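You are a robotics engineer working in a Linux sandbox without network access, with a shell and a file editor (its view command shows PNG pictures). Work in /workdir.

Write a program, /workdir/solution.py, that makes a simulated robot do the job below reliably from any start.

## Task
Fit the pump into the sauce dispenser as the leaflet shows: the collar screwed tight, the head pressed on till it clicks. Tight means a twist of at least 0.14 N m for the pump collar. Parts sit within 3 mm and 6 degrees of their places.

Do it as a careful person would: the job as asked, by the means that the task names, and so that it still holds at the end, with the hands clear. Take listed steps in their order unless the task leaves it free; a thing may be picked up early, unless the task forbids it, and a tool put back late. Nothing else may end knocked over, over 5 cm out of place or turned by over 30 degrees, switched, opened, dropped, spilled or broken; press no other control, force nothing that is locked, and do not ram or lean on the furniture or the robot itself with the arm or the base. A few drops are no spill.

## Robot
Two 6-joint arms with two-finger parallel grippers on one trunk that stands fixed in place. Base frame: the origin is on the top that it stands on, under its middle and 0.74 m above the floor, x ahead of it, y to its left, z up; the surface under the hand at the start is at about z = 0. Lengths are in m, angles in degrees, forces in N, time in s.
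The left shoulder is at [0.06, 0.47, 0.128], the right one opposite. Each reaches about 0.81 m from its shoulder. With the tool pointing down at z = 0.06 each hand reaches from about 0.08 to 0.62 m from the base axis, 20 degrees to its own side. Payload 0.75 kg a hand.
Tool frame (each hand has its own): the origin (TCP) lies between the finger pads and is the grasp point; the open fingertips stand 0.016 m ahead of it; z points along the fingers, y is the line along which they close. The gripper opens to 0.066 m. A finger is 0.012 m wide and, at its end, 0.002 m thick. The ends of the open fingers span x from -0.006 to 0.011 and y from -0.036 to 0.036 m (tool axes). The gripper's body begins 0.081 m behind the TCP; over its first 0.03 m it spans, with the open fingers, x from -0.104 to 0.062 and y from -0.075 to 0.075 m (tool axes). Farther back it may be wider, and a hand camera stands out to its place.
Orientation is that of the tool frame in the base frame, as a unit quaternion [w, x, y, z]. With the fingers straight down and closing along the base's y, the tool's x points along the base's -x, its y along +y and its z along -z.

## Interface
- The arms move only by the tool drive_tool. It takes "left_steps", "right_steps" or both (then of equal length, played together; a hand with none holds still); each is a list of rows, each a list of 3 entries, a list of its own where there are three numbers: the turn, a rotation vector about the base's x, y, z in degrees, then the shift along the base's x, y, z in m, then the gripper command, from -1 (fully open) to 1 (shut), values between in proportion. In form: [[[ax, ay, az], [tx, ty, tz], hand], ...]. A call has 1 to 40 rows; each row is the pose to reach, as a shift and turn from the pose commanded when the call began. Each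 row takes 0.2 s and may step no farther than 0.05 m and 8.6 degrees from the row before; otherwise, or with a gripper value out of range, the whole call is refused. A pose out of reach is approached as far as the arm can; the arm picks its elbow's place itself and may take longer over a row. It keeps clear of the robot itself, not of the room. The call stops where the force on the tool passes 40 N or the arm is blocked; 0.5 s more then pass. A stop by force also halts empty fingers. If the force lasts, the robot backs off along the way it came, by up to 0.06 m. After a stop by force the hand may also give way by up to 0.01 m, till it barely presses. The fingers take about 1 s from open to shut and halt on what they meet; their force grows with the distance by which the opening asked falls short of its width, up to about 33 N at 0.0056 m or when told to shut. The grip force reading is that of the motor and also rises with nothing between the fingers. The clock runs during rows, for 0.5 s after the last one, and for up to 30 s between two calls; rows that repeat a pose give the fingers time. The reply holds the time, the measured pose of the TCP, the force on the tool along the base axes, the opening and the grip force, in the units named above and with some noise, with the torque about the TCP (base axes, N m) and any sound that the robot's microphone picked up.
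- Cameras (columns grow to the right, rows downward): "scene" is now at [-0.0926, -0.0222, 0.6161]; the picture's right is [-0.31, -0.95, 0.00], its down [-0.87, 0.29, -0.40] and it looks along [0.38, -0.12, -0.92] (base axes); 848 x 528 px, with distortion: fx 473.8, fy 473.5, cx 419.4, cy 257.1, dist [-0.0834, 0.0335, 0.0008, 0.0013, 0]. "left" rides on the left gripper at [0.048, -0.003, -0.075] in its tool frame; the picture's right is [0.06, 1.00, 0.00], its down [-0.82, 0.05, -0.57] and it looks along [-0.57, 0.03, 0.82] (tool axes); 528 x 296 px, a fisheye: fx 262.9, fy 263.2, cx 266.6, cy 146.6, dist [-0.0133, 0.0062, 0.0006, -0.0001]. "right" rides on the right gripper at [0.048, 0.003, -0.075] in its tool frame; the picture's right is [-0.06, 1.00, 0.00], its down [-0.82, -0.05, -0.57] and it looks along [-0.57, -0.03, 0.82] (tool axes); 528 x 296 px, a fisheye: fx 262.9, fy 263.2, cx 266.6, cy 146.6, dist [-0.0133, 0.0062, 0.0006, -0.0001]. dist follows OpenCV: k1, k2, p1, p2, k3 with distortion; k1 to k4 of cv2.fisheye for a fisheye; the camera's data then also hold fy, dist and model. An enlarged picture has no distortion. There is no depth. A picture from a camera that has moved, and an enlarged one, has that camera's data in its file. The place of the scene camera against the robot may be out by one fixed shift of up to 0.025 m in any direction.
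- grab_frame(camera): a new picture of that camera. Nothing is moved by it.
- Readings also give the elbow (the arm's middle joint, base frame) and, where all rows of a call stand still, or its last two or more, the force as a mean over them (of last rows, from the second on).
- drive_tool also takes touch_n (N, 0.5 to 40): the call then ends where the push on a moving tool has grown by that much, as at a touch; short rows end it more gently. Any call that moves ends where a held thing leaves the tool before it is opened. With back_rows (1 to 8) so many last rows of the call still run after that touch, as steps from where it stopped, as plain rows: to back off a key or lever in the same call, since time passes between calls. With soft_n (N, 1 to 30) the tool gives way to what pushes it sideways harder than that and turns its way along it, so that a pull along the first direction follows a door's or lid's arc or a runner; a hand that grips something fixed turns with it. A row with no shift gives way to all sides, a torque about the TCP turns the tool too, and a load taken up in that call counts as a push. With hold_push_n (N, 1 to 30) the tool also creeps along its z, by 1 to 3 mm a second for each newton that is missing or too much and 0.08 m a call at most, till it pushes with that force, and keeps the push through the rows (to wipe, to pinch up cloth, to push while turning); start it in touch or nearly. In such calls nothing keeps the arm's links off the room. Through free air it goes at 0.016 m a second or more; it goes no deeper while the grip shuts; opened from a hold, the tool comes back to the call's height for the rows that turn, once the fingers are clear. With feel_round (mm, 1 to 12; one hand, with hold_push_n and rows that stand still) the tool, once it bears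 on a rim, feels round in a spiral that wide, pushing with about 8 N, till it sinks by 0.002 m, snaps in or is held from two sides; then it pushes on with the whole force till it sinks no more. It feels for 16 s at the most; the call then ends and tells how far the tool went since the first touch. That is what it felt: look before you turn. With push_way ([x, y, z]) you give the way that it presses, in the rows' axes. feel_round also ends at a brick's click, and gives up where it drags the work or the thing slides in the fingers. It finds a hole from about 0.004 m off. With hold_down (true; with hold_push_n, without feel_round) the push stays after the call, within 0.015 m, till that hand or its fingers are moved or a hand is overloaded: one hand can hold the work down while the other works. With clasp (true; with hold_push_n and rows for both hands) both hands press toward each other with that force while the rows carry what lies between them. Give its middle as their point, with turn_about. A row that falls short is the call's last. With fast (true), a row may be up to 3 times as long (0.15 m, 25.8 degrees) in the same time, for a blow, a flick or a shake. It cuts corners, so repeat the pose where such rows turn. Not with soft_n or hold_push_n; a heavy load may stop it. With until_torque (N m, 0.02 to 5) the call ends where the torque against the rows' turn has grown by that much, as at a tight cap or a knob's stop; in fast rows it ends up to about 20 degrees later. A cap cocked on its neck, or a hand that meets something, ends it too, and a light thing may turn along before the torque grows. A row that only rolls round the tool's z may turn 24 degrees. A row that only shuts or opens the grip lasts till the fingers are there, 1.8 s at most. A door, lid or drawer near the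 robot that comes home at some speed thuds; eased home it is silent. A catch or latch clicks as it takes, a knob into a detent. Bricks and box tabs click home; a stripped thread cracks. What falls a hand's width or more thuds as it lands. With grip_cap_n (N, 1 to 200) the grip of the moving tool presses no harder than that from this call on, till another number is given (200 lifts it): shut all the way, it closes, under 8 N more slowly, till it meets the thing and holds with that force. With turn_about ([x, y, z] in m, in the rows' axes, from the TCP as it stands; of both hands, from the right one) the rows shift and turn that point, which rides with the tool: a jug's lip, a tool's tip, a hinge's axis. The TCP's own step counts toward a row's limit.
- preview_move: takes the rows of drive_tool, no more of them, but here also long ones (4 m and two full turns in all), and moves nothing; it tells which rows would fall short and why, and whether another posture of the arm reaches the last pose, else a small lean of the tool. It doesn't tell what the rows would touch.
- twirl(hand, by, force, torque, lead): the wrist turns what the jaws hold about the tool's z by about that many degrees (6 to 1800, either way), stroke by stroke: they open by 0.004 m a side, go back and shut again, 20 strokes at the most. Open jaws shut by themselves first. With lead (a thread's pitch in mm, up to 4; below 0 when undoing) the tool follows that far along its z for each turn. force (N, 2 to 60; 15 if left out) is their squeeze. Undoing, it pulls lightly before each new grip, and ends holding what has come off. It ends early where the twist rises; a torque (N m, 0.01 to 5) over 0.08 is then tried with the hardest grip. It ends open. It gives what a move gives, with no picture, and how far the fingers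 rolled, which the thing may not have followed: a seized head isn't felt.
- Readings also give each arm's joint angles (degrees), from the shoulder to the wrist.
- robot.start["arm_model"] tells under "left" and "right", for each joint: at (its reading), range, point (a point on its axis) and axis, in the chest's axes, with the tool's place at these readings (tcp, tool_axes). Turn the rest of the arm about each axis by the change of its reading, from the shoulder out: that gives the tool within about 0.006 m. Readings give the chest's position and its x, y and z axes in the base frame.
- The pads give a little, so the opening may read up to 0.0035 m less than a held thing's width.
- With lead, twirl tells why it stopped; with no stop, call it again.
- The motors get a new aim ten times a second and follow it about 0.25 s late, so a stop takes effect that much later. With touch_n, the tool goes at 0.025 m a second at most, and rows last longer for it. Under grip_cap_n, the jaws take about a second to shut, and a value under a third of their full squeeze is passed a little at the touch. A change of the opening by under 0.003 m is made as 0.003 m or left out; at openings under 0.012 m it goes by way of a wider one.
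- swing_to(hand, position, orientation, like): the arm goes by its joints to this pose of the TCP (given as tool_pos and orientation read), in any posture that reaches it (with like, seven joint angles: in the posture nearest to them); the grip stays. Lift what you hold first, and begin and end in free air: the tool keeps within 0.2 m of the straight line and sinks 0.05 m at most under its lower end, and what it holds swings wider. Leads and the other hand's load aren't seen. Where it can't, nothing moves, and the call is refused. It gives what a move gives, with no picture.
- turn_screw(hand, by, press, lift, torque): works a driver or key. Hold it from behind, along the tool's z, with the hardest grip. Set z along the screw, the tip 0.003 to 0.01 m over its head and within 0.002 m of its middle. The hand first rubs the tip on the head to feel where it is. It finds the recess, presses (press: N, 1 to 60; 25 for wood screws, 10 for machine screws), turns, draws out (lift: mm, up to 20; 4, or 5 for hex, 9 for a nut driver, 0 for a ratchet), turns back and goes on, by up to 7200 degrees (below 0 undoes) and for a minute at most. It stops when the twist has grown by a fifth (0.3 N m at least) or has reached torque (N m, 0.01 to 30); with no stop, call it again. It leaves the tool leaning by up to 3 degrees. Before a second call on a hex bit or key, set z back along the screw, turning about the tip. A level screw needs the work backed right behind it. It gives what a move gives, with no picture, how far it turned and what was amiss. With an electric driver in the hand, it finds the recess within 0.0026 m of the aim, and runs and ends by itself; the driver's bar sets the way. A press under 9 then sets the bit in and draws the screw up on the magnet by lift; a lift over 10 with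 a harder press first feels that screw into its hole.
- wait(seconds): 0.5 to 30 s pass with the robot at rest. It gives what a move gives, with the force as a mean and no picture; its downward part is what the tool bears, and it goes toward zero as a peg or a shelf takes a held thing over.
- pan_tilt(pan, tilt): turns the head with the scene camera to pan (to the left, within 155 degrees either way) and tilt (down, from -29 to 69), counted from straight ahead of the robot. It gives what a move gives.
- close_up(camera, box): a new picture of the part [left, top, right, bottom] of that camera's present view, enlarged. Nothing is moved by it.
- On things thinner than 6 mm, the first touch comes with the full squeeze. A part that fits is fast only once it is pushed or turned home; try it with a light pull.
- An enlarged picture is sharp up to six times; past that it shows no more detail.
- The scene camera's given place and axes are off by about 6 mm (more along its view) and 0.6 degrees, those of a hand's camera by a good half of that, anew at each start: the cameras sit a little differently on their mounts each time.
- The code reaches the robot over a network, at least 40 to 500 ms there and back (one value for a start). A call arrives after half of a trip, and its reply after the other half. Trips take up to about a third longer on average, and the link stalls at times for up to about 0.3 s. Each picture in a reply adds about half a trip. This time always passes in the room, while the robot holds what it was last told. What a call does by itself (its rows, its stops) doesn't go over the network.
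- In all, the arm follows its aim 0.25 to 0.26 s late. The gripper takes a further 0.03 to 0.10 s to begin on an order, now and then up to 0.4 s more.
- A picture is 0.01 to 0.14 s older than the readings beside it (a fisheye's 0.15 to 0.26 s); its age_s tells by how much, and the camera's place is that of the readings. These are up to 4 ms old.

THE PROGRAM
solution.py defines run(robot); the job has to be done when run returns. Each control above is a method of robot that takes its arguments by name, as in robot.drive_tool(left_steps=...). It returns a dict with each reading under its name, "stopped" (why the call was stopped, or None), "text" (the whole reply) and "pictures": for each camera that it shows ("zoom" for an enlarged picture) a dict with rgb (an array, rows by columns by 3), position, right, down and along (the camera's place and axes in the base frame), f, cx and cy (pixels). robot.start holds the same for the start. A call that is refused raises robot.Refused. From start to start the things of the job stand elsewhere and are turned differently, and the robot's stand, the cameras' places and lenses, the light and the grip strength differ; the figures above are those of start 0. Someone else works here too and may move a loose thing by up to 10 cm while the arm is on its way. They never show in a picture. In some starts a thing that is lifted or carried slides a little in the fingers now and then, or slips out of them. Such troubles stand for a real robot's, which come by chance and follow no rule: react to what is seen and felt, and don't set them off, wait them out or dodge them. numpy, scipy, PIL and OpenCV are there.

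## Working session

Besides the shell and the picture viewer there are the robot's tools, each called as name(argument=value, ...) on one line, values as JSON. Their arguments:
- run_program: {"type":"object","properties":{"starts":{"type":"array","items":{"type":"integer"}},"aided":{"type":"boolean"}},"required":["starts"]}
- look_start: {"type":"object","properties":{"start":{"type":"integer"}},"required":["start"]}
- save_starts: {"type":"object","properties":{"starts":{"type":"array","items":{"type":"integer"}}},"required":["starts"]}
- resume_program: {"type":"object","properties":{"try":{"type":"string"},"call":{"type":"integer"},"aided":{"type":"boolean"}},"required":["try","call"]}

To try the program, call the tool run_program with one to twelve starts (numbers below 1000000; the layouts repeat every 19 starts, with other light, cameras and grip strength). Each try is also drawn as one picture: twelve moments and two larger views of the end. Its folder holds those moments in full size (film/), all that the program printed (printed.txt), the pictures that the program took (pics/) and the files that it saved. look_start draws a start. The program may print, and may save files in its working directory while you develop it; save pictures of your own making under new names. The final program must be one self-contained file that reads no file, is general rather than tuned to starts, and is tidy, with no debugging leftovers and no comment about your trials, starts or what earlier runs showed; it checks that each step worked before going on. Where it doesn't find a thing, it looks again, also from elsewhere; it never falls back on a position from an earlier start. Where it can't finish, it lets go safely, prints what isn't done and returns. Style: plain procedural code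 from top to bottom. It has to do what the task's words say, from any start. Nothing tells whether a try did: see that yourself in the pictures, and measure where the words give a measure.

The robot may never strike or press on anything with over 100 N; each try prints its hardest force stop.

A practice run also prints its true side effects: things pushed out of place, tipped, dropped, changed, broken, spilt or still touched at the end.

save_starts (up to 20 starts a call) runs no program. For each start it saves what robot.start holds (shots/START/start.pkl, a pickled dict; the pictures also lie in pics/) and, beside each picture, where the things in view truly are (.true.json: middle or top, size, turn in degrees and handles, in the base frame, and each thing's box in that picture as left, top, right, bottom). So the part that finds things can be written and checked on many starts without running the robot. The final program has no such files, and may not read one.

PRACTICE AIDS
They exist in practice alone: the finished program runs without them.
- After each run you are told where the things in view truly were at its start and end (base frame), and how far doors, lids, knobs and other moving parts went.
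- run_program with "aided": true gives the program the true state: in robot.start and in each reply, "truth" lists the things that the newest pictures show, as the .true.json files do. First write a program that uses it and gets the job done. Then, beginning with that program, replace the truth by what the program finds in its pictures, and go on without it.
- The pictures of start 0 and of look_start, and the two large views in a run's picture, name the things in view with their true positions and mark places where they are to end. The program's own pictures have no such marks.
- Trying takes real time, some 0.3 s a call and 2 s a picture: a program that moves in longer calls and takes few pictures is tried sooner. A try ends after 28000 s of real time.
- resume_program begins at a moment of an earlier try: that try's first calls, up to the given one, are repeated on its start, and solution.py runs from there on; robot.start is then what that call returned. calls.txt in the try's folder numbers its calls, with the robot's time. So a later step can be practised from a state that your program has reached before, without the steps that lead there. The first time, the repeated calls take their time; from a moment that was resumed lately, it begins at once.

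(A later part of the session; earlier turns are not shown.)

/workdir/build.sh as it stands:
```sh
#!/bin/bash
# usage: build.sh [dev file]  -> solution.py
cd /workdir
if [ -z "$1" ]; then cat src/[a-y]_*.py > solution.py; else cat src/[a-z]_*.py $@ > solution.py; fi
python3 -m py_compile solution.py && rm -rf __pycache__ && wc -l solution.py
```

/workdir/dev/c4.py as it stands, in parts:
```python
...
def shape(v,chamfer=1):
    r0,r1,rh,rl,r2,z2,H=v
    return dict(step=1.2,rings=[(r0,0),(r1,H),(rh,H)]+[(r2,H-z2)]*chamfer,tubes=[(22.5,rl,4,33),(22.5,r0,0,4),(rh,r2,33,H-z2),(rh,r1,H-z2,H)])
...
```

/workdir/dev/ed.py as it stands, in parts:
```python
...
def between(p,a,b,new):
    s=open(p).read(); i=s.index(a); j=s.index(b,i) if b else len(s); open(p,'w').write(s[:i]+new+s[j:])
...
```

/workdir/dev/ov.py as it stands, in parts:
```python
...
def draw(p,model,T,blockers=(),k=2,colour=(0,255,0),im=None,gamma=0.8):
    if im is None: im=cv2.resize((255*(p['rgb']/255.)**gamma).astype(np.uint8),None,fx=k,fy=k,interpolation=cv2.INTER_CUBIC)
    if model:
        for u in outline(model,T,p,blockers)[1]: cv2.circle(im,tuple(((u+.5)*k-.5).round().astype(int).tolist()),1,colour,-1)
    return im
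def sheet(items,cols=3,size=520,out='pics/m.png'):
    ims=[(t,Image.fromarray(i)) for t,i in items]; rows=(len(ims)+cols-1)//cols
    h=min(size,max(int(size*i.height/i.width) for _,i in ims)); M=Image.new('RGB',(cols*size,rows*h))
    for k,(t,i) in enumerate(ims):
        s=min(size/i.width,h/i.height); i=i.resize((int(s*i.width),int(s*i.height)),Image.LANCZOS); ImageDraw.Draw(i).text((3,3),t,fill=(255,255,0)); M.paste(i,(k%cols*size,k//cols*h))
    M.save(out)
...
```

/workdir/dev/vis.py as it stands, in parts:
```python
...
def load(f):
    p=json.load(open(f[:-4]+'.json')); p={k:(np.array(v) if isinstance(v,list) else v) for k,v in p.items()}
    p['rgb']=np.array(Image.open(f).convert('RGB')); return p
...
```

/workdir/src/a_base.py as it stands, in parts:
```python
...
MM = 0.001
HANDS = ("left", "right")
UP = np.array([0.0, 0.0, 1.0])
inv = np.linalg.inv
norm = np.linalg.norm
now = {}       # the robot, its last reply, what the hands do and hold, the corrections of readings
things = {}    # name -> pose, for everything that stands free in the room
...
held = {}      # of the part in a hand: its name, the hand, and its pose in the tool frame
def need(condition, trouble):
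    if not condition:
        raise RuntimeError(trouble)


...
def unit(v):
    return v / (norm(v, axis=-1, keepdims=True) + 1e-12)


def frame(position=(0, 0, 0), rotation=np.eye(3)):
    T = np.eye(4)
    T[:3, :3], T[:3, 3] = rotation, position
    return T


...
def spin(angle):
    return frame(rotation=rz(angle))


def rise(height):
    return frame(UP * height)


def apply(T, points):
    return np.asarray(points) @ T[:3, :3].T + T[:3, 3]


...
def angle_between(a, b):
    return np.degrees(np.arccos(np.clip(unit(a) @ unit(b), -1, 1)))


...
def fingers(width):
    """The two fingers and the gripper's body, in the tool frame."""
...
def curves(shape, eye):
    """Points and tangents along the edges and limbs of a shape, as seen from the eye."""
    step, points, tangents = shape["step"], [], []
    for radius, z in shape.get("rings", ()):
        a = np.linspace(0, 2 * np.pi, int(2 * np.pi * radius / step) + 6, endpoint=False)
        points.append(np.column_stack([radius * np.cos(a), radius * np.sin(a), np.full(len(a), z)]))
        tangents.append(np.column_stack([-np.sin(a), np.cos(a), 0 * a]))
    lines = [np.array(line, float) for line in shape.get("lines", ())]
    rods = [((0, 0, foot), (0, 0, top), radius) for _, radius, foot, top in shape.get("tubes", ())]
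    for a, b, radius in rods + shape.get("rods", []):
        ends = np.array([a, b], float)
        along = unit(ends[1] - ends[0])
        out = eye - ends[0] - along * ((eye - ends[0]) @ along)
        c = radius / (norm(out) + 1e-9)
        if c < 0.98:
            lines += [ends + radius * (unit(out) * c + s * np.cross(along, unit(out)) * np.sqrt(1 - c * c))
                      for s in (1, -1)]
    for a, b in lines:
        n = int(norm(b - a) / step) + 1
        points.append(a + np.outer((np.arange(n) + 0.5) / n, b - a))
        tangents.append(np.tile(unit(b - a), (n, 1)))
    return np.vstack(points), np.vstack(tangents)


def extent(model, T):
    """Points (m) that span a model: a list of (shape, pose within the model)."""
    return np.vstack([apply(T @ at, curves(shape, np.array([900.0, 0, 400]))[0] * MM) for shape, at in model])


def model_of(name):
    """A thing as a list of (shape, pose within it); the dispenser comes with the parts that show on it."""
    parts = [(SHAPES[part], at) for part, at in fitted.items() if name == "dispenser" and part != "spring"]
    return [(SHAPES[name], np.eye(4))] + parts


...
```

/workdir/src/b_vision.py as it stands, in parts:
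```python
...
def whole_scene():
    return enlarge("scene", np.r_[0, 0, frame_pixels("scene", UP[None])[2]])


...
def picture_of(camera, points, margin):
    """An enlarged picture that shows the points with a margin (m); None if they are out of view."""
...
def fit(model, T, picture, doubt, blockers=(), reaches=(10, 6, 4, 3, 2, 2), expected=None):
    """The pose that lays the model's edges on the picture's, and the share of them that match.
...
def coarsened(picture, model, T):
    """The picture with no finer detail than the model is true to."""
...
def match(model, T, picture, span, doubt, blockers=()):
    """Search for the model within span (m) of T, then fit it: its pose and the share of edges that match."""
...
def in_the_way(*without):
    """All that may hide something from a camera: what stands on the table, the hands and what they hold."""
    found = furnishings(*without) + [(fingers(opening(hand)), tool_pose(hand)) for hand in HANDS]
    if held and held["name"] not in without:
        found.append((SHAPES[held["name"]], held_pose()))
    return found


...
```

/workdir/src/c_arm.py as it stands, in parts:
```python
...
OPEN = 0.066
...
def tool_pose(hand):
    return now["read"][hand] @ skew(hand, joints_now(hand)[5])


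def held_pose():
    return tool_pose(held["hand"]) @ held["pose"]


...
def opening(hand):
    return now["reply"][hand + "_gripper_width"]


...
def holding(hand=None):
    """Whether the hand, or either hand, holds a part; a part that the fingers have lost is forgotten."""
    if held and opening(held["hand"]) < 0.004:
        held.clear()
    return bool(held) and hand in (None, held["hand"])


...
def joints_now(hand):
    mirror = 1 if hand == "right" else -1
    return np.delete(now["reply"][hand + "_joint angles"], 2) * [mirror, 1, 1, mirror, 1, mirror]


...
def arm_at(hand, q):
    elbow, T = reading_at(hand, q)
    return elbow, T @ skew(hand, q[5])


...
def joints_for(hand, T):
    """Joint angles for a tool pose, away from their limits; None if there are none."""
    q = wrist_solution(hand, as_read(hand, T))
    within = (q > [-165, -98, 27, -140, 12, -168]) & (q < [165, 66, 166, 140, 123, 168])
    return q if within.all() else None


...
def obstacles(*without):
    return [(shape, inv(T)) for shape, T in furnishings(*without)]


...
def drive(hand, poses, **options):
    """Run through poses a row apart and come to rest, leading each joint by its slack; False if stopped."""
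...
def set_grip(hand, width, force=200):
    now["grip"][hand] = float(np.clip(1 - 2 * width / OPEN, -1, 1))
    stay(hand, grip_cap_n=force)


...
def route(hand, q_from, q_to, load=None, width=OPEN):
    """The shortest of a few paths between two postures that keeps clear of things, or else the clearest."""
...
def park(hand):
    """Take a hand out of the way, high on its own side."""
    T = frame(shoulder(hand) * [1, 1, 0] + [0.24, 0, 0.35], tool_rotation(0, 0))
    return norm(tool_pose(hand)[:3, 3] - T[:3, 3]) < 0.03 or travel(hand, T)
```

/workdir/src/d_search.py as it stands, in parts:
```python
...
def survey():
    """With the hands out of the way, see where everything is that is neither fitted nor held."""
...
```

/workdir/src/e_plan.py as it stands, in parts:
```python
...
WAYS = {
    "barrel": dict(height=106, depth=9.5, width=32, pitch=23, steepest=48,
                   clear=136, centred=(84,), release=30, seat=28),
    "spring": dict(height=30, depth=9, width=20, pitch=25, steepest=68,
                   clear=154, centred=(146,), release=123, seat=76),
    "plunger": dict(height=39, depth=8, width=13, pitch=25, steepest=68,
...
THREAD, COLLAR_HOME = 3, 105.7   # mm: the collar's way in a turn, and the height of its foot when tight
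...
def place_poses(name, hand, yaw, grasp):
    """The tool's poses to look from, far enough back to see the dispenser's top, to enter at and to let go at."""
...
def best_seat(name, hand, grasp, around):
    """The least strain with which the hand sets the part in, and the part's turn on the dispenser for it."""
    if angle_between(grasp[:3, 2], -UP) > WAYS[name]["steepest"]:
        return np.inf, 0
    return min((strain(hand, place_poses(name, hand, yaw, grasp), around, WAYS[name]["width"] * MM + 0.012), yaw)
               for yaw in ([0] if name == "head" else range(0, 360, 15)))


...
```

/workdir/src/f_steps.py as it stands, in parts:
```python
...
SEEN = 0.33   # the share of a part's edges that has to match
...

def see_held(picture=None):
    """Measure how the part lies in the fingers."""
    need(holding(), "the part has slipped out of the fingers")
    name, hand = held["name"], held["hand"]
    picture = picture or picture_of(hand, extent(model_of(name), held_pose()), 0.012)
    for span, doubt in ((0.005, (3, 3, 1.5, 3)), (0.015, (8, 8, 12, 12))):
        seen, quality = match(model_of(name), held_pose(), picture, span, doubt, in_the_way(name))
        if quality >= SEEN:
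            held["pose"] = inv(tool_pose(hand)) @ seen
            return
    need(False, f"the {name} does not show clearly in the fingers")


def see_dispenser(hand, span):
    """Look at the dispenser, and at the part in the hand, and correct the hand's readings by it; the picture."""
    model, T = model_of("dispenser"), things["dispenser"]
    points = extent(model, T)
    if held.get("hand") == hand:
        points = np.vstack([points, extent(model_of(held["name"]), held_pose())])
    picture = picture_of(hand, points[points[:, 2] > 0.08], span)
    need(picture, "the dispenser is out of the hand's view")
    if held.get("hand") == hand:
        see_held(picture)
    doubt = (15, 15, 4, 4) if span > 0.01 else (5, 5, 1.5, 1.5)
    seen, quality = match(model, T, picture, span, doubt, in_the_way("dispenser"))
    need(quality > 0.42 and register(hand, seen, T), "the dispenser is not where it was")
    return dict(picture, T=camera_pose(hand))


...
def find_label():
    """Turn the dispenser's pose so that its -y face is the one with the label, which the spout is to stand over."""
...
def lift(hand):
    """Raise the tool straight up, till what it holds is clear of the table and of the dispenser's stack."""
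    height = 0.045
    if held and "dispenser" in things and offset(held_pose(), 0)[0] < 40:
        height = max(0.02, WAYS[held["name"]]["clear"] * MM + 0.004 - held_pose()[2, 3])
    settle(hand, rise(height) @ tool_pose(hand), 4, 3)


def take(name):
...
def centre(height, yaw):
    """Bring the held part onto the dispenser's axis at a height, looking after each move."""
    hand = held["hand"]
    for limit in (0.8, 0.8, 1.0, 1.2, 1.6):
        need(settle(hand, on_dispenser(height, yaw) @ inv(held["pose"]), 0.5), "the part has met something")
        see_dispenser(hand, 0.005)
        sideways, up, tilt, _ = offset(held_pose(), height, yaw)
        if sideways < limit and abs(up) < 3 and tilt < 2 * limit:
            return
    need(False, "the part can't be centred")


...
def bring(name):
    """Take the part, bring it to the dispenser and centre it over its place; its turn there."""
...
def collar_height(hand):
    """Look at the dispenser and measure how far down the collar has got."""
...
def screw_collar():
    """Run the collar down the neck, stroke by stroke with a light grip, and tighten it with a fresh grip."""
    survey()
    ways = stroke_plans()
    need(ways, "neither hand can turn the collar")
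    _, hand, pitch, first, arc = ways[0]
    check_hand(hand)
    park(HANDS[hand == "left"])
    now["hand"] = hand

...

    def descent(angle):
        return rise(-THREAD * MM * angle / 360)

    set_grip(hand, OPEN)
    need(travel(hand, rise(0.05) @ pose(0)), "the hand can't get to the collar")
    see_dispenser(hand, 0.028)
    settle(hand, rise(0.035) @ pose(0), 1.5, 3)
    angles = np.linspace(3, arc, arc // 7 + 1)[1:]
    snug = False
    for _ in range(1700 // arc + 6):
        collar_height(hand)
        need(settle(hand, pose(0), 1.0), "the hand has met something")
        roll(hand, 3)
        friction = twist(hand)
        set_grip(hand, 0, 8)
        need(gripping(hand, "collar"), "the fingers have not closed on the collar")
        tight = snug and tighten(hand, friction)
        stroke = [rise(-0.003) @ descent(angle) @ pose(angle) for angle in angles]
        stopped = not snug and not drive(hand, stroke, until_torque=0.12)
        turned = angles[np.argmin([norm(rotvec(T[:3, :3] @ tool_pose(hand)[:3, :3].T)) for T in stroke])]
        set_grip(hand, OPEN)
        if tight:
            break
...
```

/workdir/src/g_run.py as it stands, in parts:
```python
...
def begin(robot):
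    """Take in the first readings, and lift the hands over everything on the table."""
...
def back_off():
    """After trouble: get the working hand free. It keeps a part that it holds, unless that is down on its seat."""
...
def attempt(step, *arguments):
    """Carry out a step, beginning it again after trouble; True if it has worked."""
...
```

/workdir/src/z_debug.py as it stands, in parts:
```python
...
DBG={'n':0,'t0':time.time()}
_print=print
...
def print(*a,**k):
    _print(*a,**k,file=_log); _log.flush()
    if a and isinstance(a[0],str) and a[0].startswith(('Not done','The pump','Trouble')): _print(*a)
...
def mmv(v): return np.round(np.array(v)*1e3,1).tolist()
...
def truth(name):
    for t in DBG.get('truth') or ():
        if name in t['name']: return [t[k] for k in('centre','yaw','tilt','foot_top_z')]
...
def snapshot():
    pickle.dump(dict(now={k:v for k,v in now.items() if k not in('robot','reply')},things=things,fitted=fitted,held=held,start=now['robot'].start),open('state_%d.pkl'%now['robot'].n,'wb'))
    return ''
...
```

View /workdir/pics/m.png

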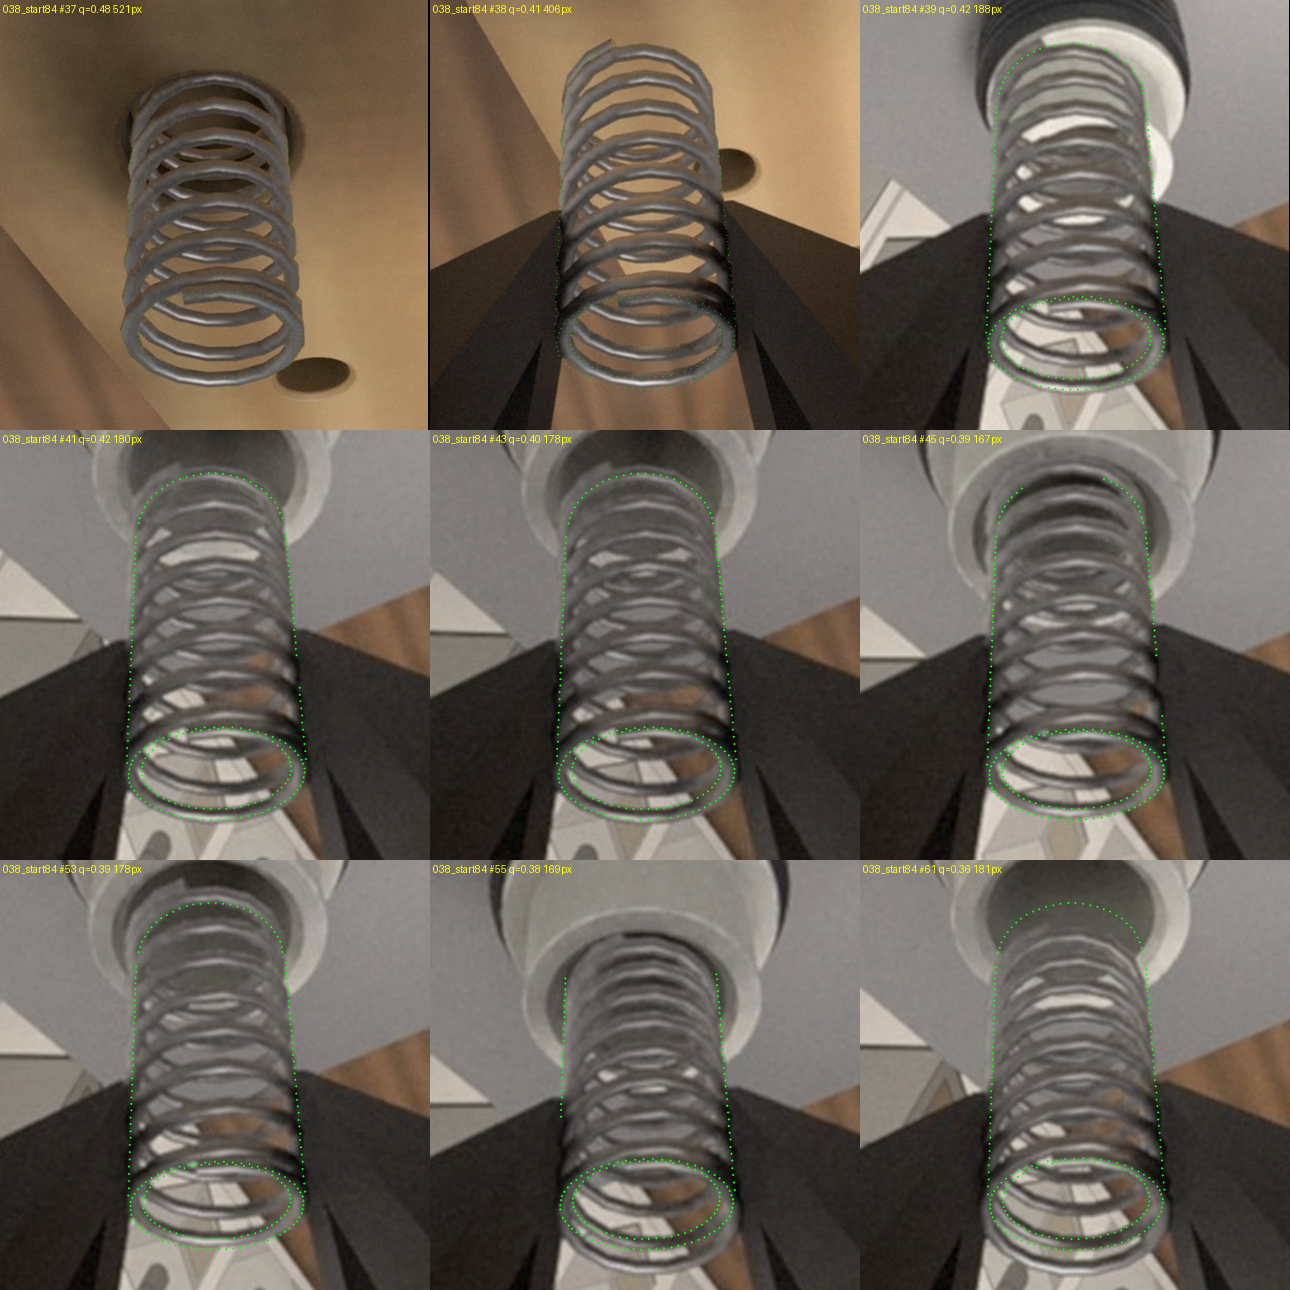

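```bash
cd /workdir && python3 - <<'EOF'
from dev.ed import *
sub(A,'''    lines = [np.array(line, float) for line in shape.get("lines", ())]
    rods = [((0, 0, foot), (0, 0, top), radius) for _, radius, foot, top in shape.get("tubes", ())]
''','''    lines = [np.array(line, float) for line in shape.get("lines", ())]
    rods = [((0, 0, foot), (0, 0, top), radius) for _, radius, foot, top in shape.get("tubes", ())]
    if "wire" in shape:
        wire, radius = shape["wire"]
        along = unit(np.gradient(wire, axis=0))
        across = radius * unit(np.cross(along, eye - wire))
        return np.vstack([wire + across, wire - across]), np.vstack([along, along])
''')
EOF
cat > dev/hx1.py <<'EOF'
from dev.ov import *
def helix(N,R,w,hand,closed,H=40,rise0=0.0):
    t=np.arange(0,N+1e-9,1/32)
    z=np.interp(t,[0,closed,N-closed,N],[w,w+rise0,H-w-rise0,H-w])
    return dict(step=1,grain=0.15,wire=(np.column_stack([R*np.cos(hand*2*np.pi*t),R*np.sin(hand*2*np.pi*t),z]),w),tubes=[(R-w-1.2,R-w-0.1,2,38)])
if __name__=='__main__':
    d,p=rec('038_start84',38); res=[]
    for hand in (1,-1):
      for N in (7,7.5,8,8.5,9,9.5,10):
        for closed,r0 in ((0.01,0),(1,1.6)):
            m=[(helix(N,9.1,0.85,hand,closed,rise0=r0),np.eye(4))]; pc=coarsened(p,m,d['U'])
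            best=max((fit(m,d['U']@spin(y),pc,(2,2,1,30),d['blockers'],(8,5,3,2))+(y,) for y in range(0,360,45)),key=lambda r:r[1])
            res.append((best[1],hand,N,closed,best[2],m,best[0]))
    res.sort(key=lambda r:-r[0])
    for r in res[:8]: print(r[:5],(r[6][:3,3]-d['U'][:3,3])*1e3)
    sheet([(str(r[:4]),draw(p,r[5],r[6],d['blockers'],k=2)) for r in res[:2]],2,700)
EOF
python3 -m dev.hx1
```

```text
(0.36724934194400904, 1, 9, 1, 45) [ 0.06  0.33 -0.57]
(0.3596007806275897, 1, 7.5, 0.01, 315) [ 0.16  1.07 -0.53]
(0.33756041761338346, 1, 8, 0.01, 180) [ 0.04 -1.46  0.6 ]
(0.27230197905183084, 1, 8.5, 1, 180) [ 0.07  1.05 -0.83]
(0.26820577945603263, 1, 7.5, 1, 180) [ 0.09  1.04 -0.87]
(0.2619855071472631, -1, 9, 1, 270) [-0.24  0.22 -0.35]
(0.2587871822245924, 1, 7, 1, 90) [ 0.1   0.3  -0.43]
(0.25699502036067745, 1, 10, 1, 135) [ 0.06  0.35 -0.16]
```

View /workdir/pics/m.png

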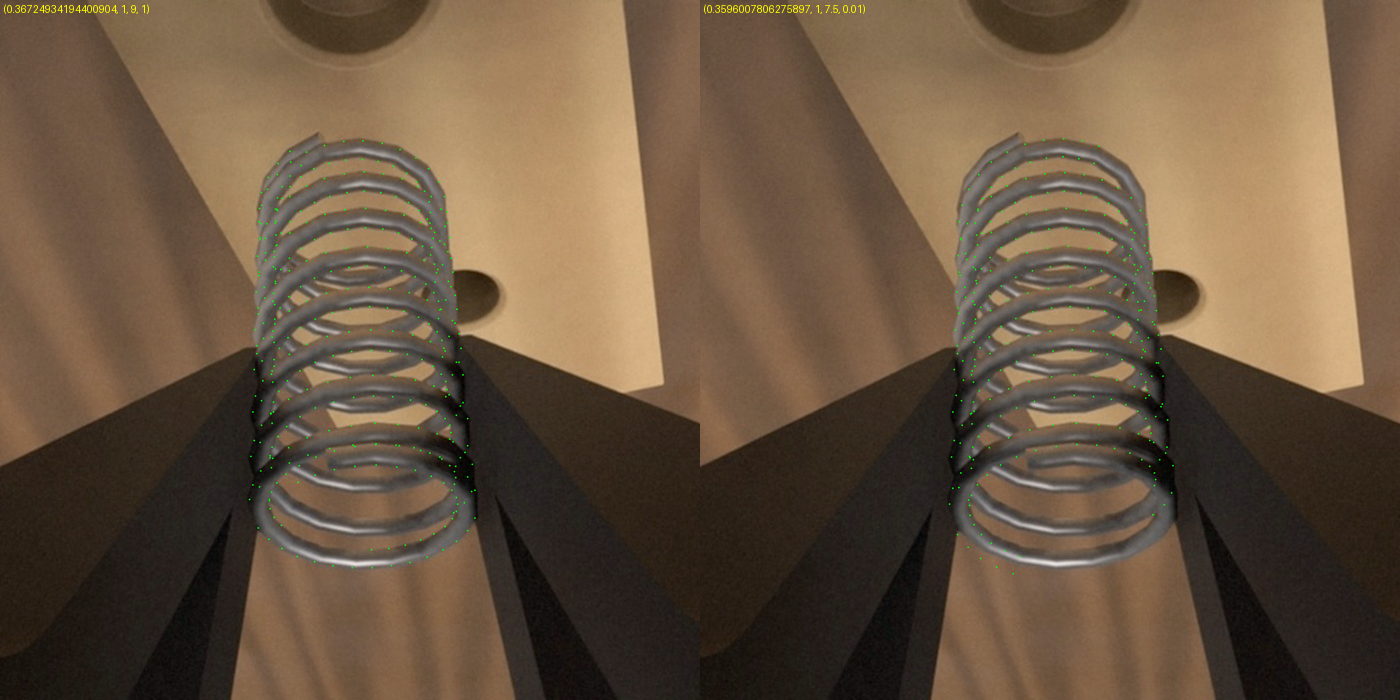

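```bash
cd /workdir && cat > dev/hx2.py <<'EOF'
from dev.ov import *
import os
cv2.setNumThreads(1)
def helix(v,grain=0.2):
    R,w,z0,c,r0,H=v; t=np.arange(0,9+1e-9,1/24)
    z=np.interp(t,[0,c,9-c,9],[z0,z0+r0,H-z0-r0,H-z0])
    return [(dict(step=1,grain=grain,wire=(np.column_stack([R*np.cos(2*np.pi*t),R*np.sin(2*np.pi*t),z]),w),tubes=[(6,7.9,2,38)]),np.eye(4))]
def springs(prefixes):
    for run in sorted(os.listdir('runs')):
        if run[:3] in prefixes:
            for line in open(f'runs/{run}/log.txt'):
                w=line.split()
                if w and w[0].startswith('m#') and w[2]=='spri': yield run,int(w[0][2:])
if __name__=='__main__':
    data=[]; v=np.array([9.05,0.85,0.85,1,1.6,40]); seen=set()
    for run,n in springs(['038']):
        d,p=rec(run,n)
        if d['cam']['camera']!='scene' and d['doubt'][:2]==(3,3) and d['doubt'][2]==1.5 and run not in seen:
            seen.add(run); m=helix(v); pc=coarsened(p,m,d['U'])
            T,q=max((fit(m,d['U']@spin(y)@rise(dz*MM),pc,(2,2,1,30),d['blockers'],(6,4,3,2)) for y in range(0,360,45) for dz in (-1,1)),key=lambda r:r[1])
            data.append([pc,T,d['blockers']]); print(run,n,'%.2f -> %.2f'%(d['q'],q),(inv(d['U'])@T)[:3,3]*1e3)
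    def score(v,keep=False):
        m=helix(v); s=[]
        for e in data:
            T,q=fit(m,e[1],e[0],(4,4,2,30),e[2],(2,2,2)); s.append(q)
            if keep: e[1]=T
        return np.mean(s)
    steps=np.array([0.1,0.05,0.0,0.15,0.4,0.4]); best=score(v,True)
    for it in range(8):
        for i in range(6):
            for s in (1,-1) if steps[i] else ():
                u=v.copy(); u[i]+=s*steps[i]; q=score(u)
                if q>best: v=u; best=score(v,True); break
        if it%2: steps*=0.7
        print(v,round(best,3))
    sheet([('',draw(e[0],helix(v),e[1],e[2],k=4)) for e in data[:6]],3,460)
EOF
OMP_NUM_THREADS=1 python3 -m dev.hx2
```

```text
038_start71 38 0.47 -> 0.32 [-0.14 -0.06 -0.86]
038_start76 38 0.46 -> 0.33 [-0.49 -0.31  0.48]
038_start77 37 0.46 -> 0.29 [-0.41 -0.71 -1.48]
038_start78 39 0.45 -> 0.34 [-0.24 -0.01  0.24]
038_start79 35 0.46 -> 0.30 [-0.06 -0.08 -0.94]
038_start80 38 0.51 -> 0.34 [-0.46 -0.07 -0.73]
038_start81 47 0.41 -> 0.42 [-0.26 -0.09  0.55]
038_start82 38 0.42 -> 0.37 [0.23 0.12 0.15]
038_start83 42 0.52 -> 0.32 [-0.57 -0.54  0.39]
038_start84 38 0.41 -> 0.38 [ 0.34 -0.01 -0.34]
038_start85 35 0.48 -> 0.29 [ 0.36  0.41 -1.24]
038_start86 35 0.49 -> 0.34 [ 0.22 -0.01  0.13]
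[ 9.15  0.85  0.85  1.    1.6  40.  ] 0.35
[ 9.15  0.85  0.85  1.    1.6  40.  ] 0.35
[ 9.08  0.89  0.85  1.    1.6  40.  ] 0.355
[ 9.08  0.89  0.85  1.    1.6  40.  ] 0.355
[ 9.08  0.89  0.85  1.    1.8  40.2 ] 0.358
[ 9.13  0.89  0.85  1.    1.6  40.2 ] 0.36
[ 9.09  0.89  0.85  1.    1.74 40.2 ] 0.364
[ 9.06  0.9   0.85  1.    1.74 40.33] 0.367
```

View /workdir/pics/m.png

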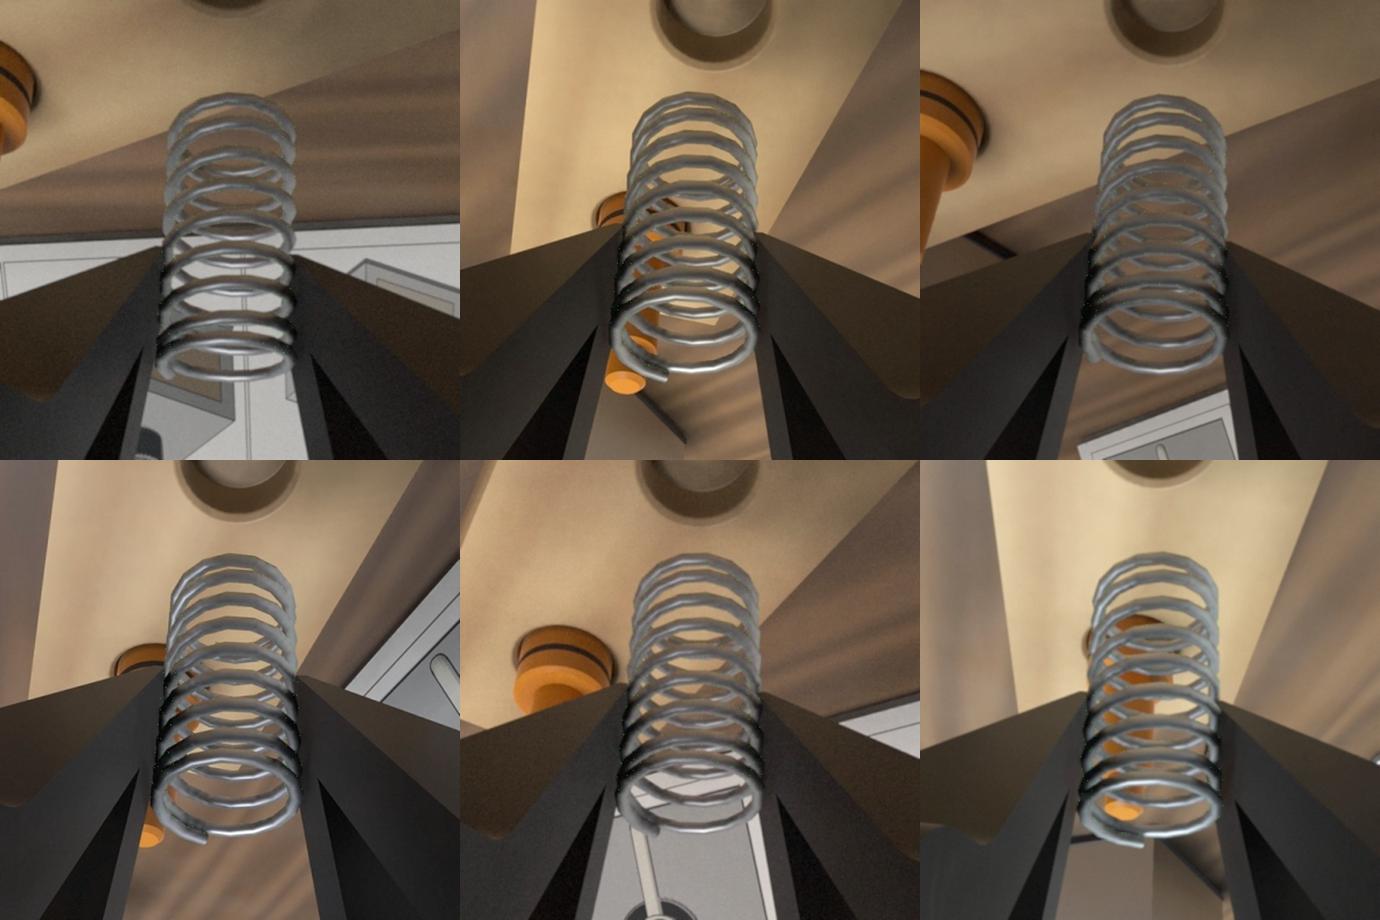

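```bash
cd /workdir && cat > dev/hx3.py <<'EOF'
from dev.hx2 import *
from collections import defaultdict
from multiprocessing import Pool
V=[9.08,0.9,0.85,1,1.75,40.2]
old=[(dict(step=1, grain=0.35, rings=[(9.6, 0.9), (9.6, 38.9), (8.2, 38.2)], tubes=[(8, 9.85, 2, 38)]),np.eye(4))]
def job(a):
    run,ns_=a; out=[]
    d,p=rec(run,ns_[0]); ref={}
    M={'old':old,'h.2':helix(V,0.2),'h.3':helix(V,0.3)}
    for k,m in M.items():
        pc=coarsened(p,m,d['U'])
        T,q=(d['U'],d['q']) if k=='old' else max((fit(m,d['U']@spin(y)@rise(dz*MM),pc,(2,2,1,30),d['blockers'],(6,4,3,2)) for y in range(0,360,45) for dz in (-1,1)),key=lambda r:r[1])
        ref[k]=inv(p['T'])@T
    for n in ns_[1:]:
        d,p=rec(run,n); row=[]
        for k,m in M.items():
            T=p['T']@ref[k]; U,q=match(m,T,p,0.005,(3,3,1.5,10),d['blockers']); D=inv(T)@U
            row.append((norm(D[:2,3])*1e3,D[2,3]*1e3,angle_between(D[:3,2],UP),q))
        out.append((run,n,row))
    return out
G=defaultdict(list)
for run,n in springs(['037','038']):
    d=pickle.load(open(f'runs/{run}/ov_{n:03d}.pkl','rb'))
    if d['doubt'][:3]==(3,3,1.5): G[run].append(n)
with Pool(2) as P_: R=sum(P_.map(job,list(G.items())),[])
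pickle.dump(R,open('/tmp/hx3.pkl','wb'))
ok=[r for r in R if not(r[0]=='038_start84' and r[1]>44) and r[0]!='037_start71' and not (r[0]=='037_start63' and r[1]>44)]
for i,k in enumerate(['old','h.2','h.3']):
    a=np.array([r[2][i] for r in ok]); a[:,1]=abs(a[:,1])
    print(k,len(a),'side/up/tilt/q p50',np.median(a,0),'p90',np.percentile(a,90,0),'max',a.max(0),'minq %.2f'%a[:,3].min())
for r in R:
    if r not in ok: print(r[0],r[1],*[np.array(x) for x in r[2]])
EOF
OMP_NUM_THREADS=1 python3 -m dev.hx3
```

```text
old 86 side/up/tilt/q p50 [0.28 0.42 0.45 0.45] p90 [1.46 1.47 1.12 0.51] max [4.47 1.84 1.63 0.54] minq 0.35
h.2 86 side/up/tilt/q p50 [0.29 0.24 0.2  0.31] p90 [1.3  0.88 0.48 0.35] max [2.55 2.12 0.94 0.38] minq 0.24
h.3 86 side/up/tilt/q p50 [0.37 0.35 0.25 0.3 ] p90 [1.34 0.93 0.66 0.34] max [2.5  1.55 1.16 0.37] minq 0.23
037_start63 45 [ 1.6  -0.81  1.09  0.35] [2.03 1.27 1.76 0.25] [1.84 0.45 0.76 0.22]
037_start63 48 [ 1.73 -0.66  0.4   0.4 ] [1.79 0.5  1.46 0.23] [1.77 0.12 0.93 0.24]
037_start63 50 [ 1.72 -0.76  0.08  0.39] [2.05 0.66 1.45 0.24] [0.26 0.19 0.43 0.23]
037_start63 52 [ 1.9  -0.78  0.62  0.41] [2.09 1.22 2.24 0.23] [ 1.57 -0.01  0.82  0.24]
037_start63 54 [ 1.67 -0.8   0.42  0.4 ] [2.13 1.14 2.78 0.24] [0.54 0.39 0.83 0.23]
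037_start63 56 [ 0.94 -0.79  1.42  0.35] [1.28 0.95 1.19 0.26] [ 0.42 -0.05  0.97  0.25]
037_start71 41 [ 0.47 -0.19  0.57  0.46] [ 1.42 -0.56  0.38  0.18] [6.29 2.76 1.01 0.24]
037_start71 43 [ 0.36 -0.08  0.26  0.43] [ 0.92 -0.35  0.3   0.2 ] [0.84 1.32 0.21 0.21]
037_start71 45 [ 0.33 -0.19  0.51  0.42] [2.68 2.04 0.7  0.22] [5.93 2.37 0.29 0.26]
038_start84 45 [ 2.54 -1.45  0.94  0.37] [1.46 0.54 1.82 0.33] [1.47 0.55 1.77 0.34]
038_start84 47 [ 1.01 -0.63  0.01  0.4 ] [ 0.39 -0.06  0.25  0.26] [1.44 0.54 1.84 0.28]
038_start84 49 [ 1.71 -0.69  0.92  0.38] [1.8  0.91 1.39 0.26] [1.9  0.96 1.52 0.26]
038_start84 51 [ 0.18 -0.12  0.67  0.36] [ 1.07 -0.33  0.65  0.25] [ 1.03 -0.31  0.66  0.25]
038_start84 53 [ 1.75 -3.16  0.57  0.37] [ 2.48 -0.79  0.36  0.27] [ 2.46 -0.96  0.99  0.24]
038_start84 55 [ 0.35 -2.27  0.33  0.3 ] [ 1.37 -1.88  0.1   0.24] [ 0.6  -1.78  0.48  0.25]
038_start84 57 [ 1.62 -2.8   0.19  0.29] [ 2.3  -3.1   0.44  0.25] [ 2.36 -3.15  0.41  0.25]
038_start84 59 [ 3.93 -3.81  0.86  0.33] [ 2.32 -2.2   0.54  0.23] [ 1.92 -2.    0.44  0.24]
038_start84 61 [ 3.6  -3.66  0.72  0.31] [ 2.34 -2.22  0.57  0.24] [ 2.07 -2.08  0.52  0.24]
038_start84 63 [ 0.81 -2.51  0.18  0.37] [ 1.65 -1.07  0.15  0.27] [ 1.69 -1.96  0.13  0.25]
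```

```bash
cd /workdir && python3 - <<'EOF'
from dev.ed import *
between(A,'    if "wire" in shape:','    for a, b, radius in rods','')
EOF
diff src/a_base.py bak/src_3/a_base.py; cat > dev/hx4.py <<'EOF'
from dev.ov import *
import os
from collections import defaultdict
from multiprocessing import Pool
cv2.setNumThreads(1)
def job(a):
    (run,name),ns_=a; out=[]
    d,p=rec(run,ns_[0]); ref=inv(p['T'])@d['U']
    for n in ns_[1:]:
        d,p=rec(run,n); m=d['model']
        T=p['T']@ref; U,q=match(m,T,p,0.005,(3,3,1.5,3),d['blockers']); D=inv(T)@U
        V,q0=fit(m,T,coarsened(p,m,T),(0.15,0.15,0.2,0.2),d['blockers'],(2,2))
        c=apply(T,[0,0,WAYS[name]['height']*MM]); e=apply(U,[0,0,WAYS[name]['height']*MM])-c; s=unit(c-p['T'][:3,3])
        out.append((name,run,n,norm(D[:2,3])*1e3,D[2,3]*1e3,angle_between(D[:3,2],UP),e@s*1e3,norm(e-s*(e@s))*1e3,norm((inv(T)@V)[:3,3])*1e3,q,q0))
    return out
G=defaultdict(list); N={n[:4]:n for n in WAYS}
for run in sorted(os.listdir('runs')):
    if run[:3] in ('037','038'):
        for f in sorted(glob.glob(f'runs/{run}/ov_*.pkl')):
            d=pickle.load(open(f,'rb'))
            if d['doubt']==(3,3,1.5,3): G[run,N[d['name']]].append(int(f[-7:-4]))
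with Pool(2) as P_: R=sum(P_.map(job,list(G.items())),[])
pickle.dump(R,open('/tmp/hx4.pkl','wb'))
for name in WAYS:
    a=np.array([r[3:] for r in R if r[0]==name]); a=np.column_stack([abs(a),a[:,-2]-a[:,-1]])
    print(name,len(a),'side up tilt depth across tight q q0 dq\n  p50',np.median(a,0),'\n  p90',np.percentile(a,90,0))
for r in R:
    if r[0]=='spring' and r[3]>1.1: print(r[1:3],np.array(r[3:]))
EOF
OMP_NUM_THREADS=1 python3 -m dev.hx4
```

```text
barrel 97 side up tilt depth across tight q q0 dq
  p50 [0.47 0.22 0.29 0.47 0.2  0.04 0.57 0.54 0.02] 
  p90 [1.16 0.62 0.94 1.2  0.31 0.06 0.63 0.6  0.11]
spring 105 side up tilt depth across tight q q0 dq
  p50 [0.38 0.47 0.44 0.64 0.21 0.05 0.44 0.4  0.04] 
  p90 [2.02 1.71 0.99 2.72 0.97 0.08 0.51 0.46 0.13]
plunger 87 side up tilt depth across tight q q0 dq
  p50 [0.14 0.13 0.23 0.18 0.07 0.04 0.53 0.51 0.01] 
  p90 [0.34 0.45 0.51 0.82 0.16 0.07 0.59 0.57 0.03]
collar 172 side up tilt depth across tight q q0 dq
  p50 [0.07 0.09 0.09 0.07 0.06 0.05 0.64 0.62 0.  ] 
  p90 [0.67 0.34 1.97 0.16 0.37 0.08 0.69 0.67 0.3 ]
head 96 side up tilt depth across tight q q0 dq
  p50 [0.1  0.09 0.17 0.09 0.07 0.05 0.59 0.57 0.01] 
  p90 [0.96 0.96 3.41 0.63 0.85 0.09 0.67 0.66 0.36]
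('037_start63', 39) [ 2.4  -1.49  0.8   2.51  0.16  0.07  0.37  0.31]
('037_start63', 43) [ 3.59 -1.82  1.5   3.37  0.16  0.07  0.38  0.32]
('037_start63', 45) [ 1.6  -0.8   0.96  2.15  0.52  0.03  0.35  0.27]
('037_start63', 48) [ 1.73 -0.67  0.38  1.66  0.35  0.06  0.4   0.35]
('037_start63', 50) [ 1.73 -0.77  0.09  1.88  0.38  0.05  0.39  0.32]
('037_start63', 52) [ 1.9  -0.79  0.62  1.78  0.28  0.03  0.41  0.33]
('037_start63', 54) [ 1.67 -0.8   0.38  1.99  0.41  0.04  0.4   0.3 ]
('037_start63', 56) [ 1.11 -0.68  1.31 -0.58  1.27  0.05  0.35  0.29]
('037_start65', 41) [ 1.77 -1.28  1.3   2.6   0.3   0.07  0.43  0.32]
('037_start65', 43) [ 4.47 -1.76  0.99  4.3   0.94  0.04  0.44  0.28]
('037_start65', 45) [ 1.75 -1.46  1.52  2.76  0.19  0.06  0.41  0.32]
('037_start65', 47) [ 2.84 -1.14  0.68  2.86  0.65  0.05  0.45  0.33]
('037_start70', 47) [ 1.37  0.26  0.93 -0.86  0.34  0.01  0.46  0.41]
('037_start70', 49) [ 1.15  1.32  1.15 -2.16  0.33  0.02  0.5   0.46]
('037_start70', 53) [ 1.24  1.36  1.19 -2.23  0.28  0.02  0.52  0.48]
('037_start75', 40) [ 1.37 -1.09  0.27  1.81  0.45  0.05  0.43  0.36]
('038_start79', 40) [ 1.14 -1.01  0.6   1.65  0.26  0.04  0.45  0.41]
('038_start82', 41) [ 2.3  -1.19  0.46  2.43  0.39  0.05  0.41  0.33]
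('038_start84', 39) [ 1.56 -1.84  0.93  2.65  0.32  0.04  0.42  0.38]
('038_start84', 41) [ 2.53 -1.71  0.3   3.03  0.31  0.01  0.42  0.35]
('038_start84', 43) [ 2.36 -1.5   0.08  2.76  0.36  0.01  0.4   0.34]
('038_start84', 45) [ 2.47 -1.4   0.97  3.12  0.64  0.05  0.37  0.3 ]
('038_start84', 49) [ 1.72 -0.7   0.9   1.53  0.56  0.06  0.38  0.25]
('038_start84', 53) [ 1.75 -3.16  0.57  3.52  1.34  0.06  0.37  0.2 ]
('038_start84', 57) [ 2.1  -2.98  0.29  3.34  1.24  0.03  0.28  0.15]
('038_start84', 59) [ 3.85 -3.77  0.85  4.98  1.05  0.03  0.33  0.16]
('038_start84', 61) [ 3.57 -3.68  0.68  4.76  1.13  0.03  0.31  0.16]
```

```bash
cd /workdir && python3 - <<'EOF'
from dev.ed import *
between(F,'def see_held(','def see_dispenser(','''def see_held(picture=None):
    """Measure how the part lies in the fingers.

    The spring's distance shows badly against the dispenser, so there it is kept unless the outline has moved.
    """
    need(holding(), "the part has slipped out of the fingers")
    name, hand, T = held["name"], held["hand"], held_pose()
    faint = name == "spring" and picture is not None
    picture = picture or picture_of(hand, extent(model_of(name), T), 0.012)
    for span, doubt in ((0.005, (3, 3, 1.5, 3)), (0.015, (8, 8, 12, 12))):
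        seen, quality = match(model_of(name), T, picture, span, doubt, in_the_way(name))
        if quality >= SEEN:
            middle = apply(T, 0.025 * UP)
            shift, ray = apply(seen, 0.025 * UP) - middle, unit(middle - picture["T"][:3, 3])
            if faint and norm(np.cross(shift, ray)) < 0.001:
                seen = frame(-ray * (shift @ ray)) @ seen
            held["pose"] = inv(tool_pose(hand)) @ seen
            return
    need(False, f"the {name} does not show clearly in the fingers")


''')
sub(F,'''    doubt = (15, 15, 4, 4) if span > 0.01 else (5, 5, 1.5, 1.5)
    seen, quality = match(model, T, picture, span, doubt, in_the_way("dispenser"))
    need(quality > 0.42 and register''','''    doubt, least = ((15, 15, 4, 4), 0.4) if span > 0.01 else ((5, 5, 1.5, 1.5), SEEN)
    seen, quality = match(model, T, picture, span, doubt, in_the_way("dispenser"))
    need(quality > least and register''')
sub(F,'abs(up) < 3 and tilt < 2 * limit','abs(up) < 2 + 2 * limit and tilt < 2 * limit')
sub(F,'''    angles = np.linspace(3, arc, arc // 7 + 1)[1:]
    snug = False
    for _ in range(1700 // arc + 6):
        collar_height(hand)
''','''    snug = False
    for _ in range(1700 // arc + 6):
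        last = collar_height(hand) - THREAD * arc / 360 < COLLAR_HOME + 1
        angles = np.linspace(3, arc, arc // (4 if last else 7) + 1)[1:]
''')
sub(F,'set_grip(hand, 0, 8)','set_grip(hand, 0, 12 if last else 8)')
sub(F,'''    """Run the collar down the neck, stroke by stroke with a light grip, and tighten it with a fresh grip."""''',
'''    """Run the collar down the neck by strokes, the last one slowly, and tighten it with a fresh grip."""''')
EOF
grep -n "def travel" -A18 src/z_debug.py | head -8; cat dev/e14.py; cat dev/none.py
```

```text
67:def travel(h,T):
68-    r=_travel(h,T)
69-    if not r: print('  travel FAILED',h,mmv(T[:3,3]),state(h))
70-    return r
71-_run=run
72-def run(robot):
73-    try: _run(Spy(robot))
74-    except Exception as e: print(traceback.format_exc()); _print("CRASH",repr(e))

def run(robot):
    robot=resume(robot,'/workdir/runs/032_start64/state_243.pkl')
    attempt(screw_collar)
```

```bash
cd /workdir && python3 - <<'EOF'
import pickle,numpy as np
np.set_printoptions(precision=2,suppress=True,linewidth=200)
R=pickle.load(open('/tmp/hx4.pkl','rb')); seen=set()
for r in R:
    if (r[7]>0.9 or r[5]>2.5) and (r[0],r[1]) not in seen:
        seen.add((r[0],r[1])); k=[x[2] for x in R if x[:2]==r[:2]]
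        print(r[:3],'idx',k.index(r[2]),'of',len(k),np.array(r[3:]))
EOF
grep -h -A1 "< close_in" runs/03[278]*/log.txt | grep "m#" | awk '{print $3,$5,$7,$8,$9,$11,$12,$13}' | tr -d '[],' | awk '{d=sqrt($3^2+$4^2+$5^2); r=sqrt($6^2+$7^2); if (d>2.2||r>2) print $0, d, r}'
```

```text
('spring', '037_start63', 41) idx 2 of 10 [ 0.37 -1.32  1.17  0.92  0.99  0.08  0.36  0.33]
('barrel', '037_start64', 17) idx 0 of 4 [ 4.11 -2.62  1.98  2.02  1.85  0.01  0.43  0.15]
('spring', '037_start65', 43) idx 1 of 5 [ 4.47 -1.76  0.99  4.3   0.94  0.04  0.44  0.28]
('head', '037_start69', 120) idx 0 of 4 [ 0.19 -0.32  3.36  0.79  0.2   0.05  0.61  0.23]
('spring', '038_start71', 39) idx 0 of 3 [ 0.44 -1.84  1.09  0.65  1.74  0.07  0.54  0.16]
('head', '038_start76', 122) idx 0 of 4 [ 0.2  -6.75  0.78  4.89  4.66  0.03  0.24  0.06]
('plunger', '038_start79', 55) idx 0 of 3 [ 0.16 -3.76  0.28  2.4   2.89  0.07  0.56  0.24]
('plunger', '038_start80', 61) idx 0 of 3 [ 0.23 -1.62  0.12  1.11  1.22  0.14  0.59  0.33]
('collar', '038_start83', 101) idx 8 of 18 [ 1.34 -2.94  2.69  1.99  2.21  0.03  0.69  0.12]
('head', '038_start83', 163) idx 0 of 6 [ 0.85 -1.29  3.87  0.34  1.28  0.02  0.63  0.09]
('spring', '038_start84', 53) idx 7 of 13 [ 1.75 -3.16  0.57  3.52  1.34  0.06  0.37  0.2 ]
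head 0.68 2.2 -0.6 0.1 0.1 0.1 -1.4 2.28254 0.141421
barr 0.52 -1.4 -0.7 -4.1 0.5 0.7 -0.0 4.38862 0.860233
coll 0.73 0.9 -2.1 0.2 -0.3 -0.1 -0.0 2.29347 0.316228
barr 0.52 -1.5 -1.2 -4.8 -0.1 1.0 -0.0 5.17011 1.00499
barr 0.56 0.3 -2.3 0.0 -1.0 0.3 0.0 2.31948 1.04403
head 0.59 0.1 2.2 -0.1 -0.2 -0.1 2.0 2.20454 0.223607
spri 0.45 1.5 -0.4 -1.9 0.3 1.9 -0.0 2.45357 1.92354
spri 0.42 -5.6 3.0 2.2 -1.7 0.9 0.1 6.72309 1.92354
barr 0.45 0.5 -0.5 -5.3 0.1 0.2 0.0 5.34696 0.223607
head 0.62 0.7 -0.2 -0.4 -3.1 -1.9 -0.2 0.830662 3.63593
barr 0.51 -2.0 -0.8 -5.0 -0.1 0.5 -0.0 5.44426 0.509902
barr 0.54 -1.8 1.9 -1.6 0.8 1.6 0.0 3.06757 1.78885
spri 0.49 2.3 -0.1 0.1 0.3 -0.3 -0.0 2.30434 0.424264
```

```bash
cd /workdir && cat > dev/d1.py <<'EOF'


def drop_test(name,mode,rng):
    if not attempt(lambda:(survey(),name=='head' and find_label(),take(name))): print('RESULT',name,'not taken'); return
    hand=held['hand']
    cost,yaw=best_seat(name,hand,inv(held['pose']),obstacles())
    if mode and cost<np.inf:
        goal=joints_for(hand,place_poses(name,hand,yaw,inv(held['pose']))[0])
        path=route(hand,joints_now(hand),goal,extent(model_of(name),held['pose'])[::20],opening(hand))
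        k=len(path) if mode==2 else max(1,int(len(path)*rng.uniform(0.15,0.75)))
        drive(hand,[arm_at(hand,q)[1] for q in path[:k]])
    where=mmv(held_pose()[:3,3])
    set_grip(hand,OPEN); now['robot'].wait(seconds=3); back_off()
    for h in HANDS: park(h)
    ov=whole_scene(); t=truth(name); n=now['robot'].n
    top=picture_of('scene',extent(model_of('dispenser'),things['dispenser']),0.03)
    pickle.dump(dict(name=name,truth=DBG.get('truth'),pics=[{k:p[k] for k in('rgb','T','f','cx','cy','camera')} for p in (ov,top)]),open('drop_%d.pkl'%n,'wb')); snapshot()
    print('DROPPED',name,mode,where,t,'call',n)
    ok=attempt(lambda:(survey(),bring(name)))
    print('RESULT',name,'mode',mode,'from',where,t,'ok',ok,'troubles',len(now['troubles']),'call',n); _print('RESULT',name,mode,t and t[2],t and t[0][2],ok,len(now['troubles']))
    if holding(): lift(held['hand'])
    attempt(set_down)

def _run(robot):
    begin(robot); attempt(calibrate)
    rng=np.random.default_rng(int(robot.start['pictures']['scene']['rgb'].sum())%100000)
    for name in rng.permutation(list(WAYS)).tolist()[:4]:
        drop_test(name,int(rng.choice([0,1,1,2])),rng)
EOF
./build.sh dev/d1.py
```

```text
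1628 solution.py
```

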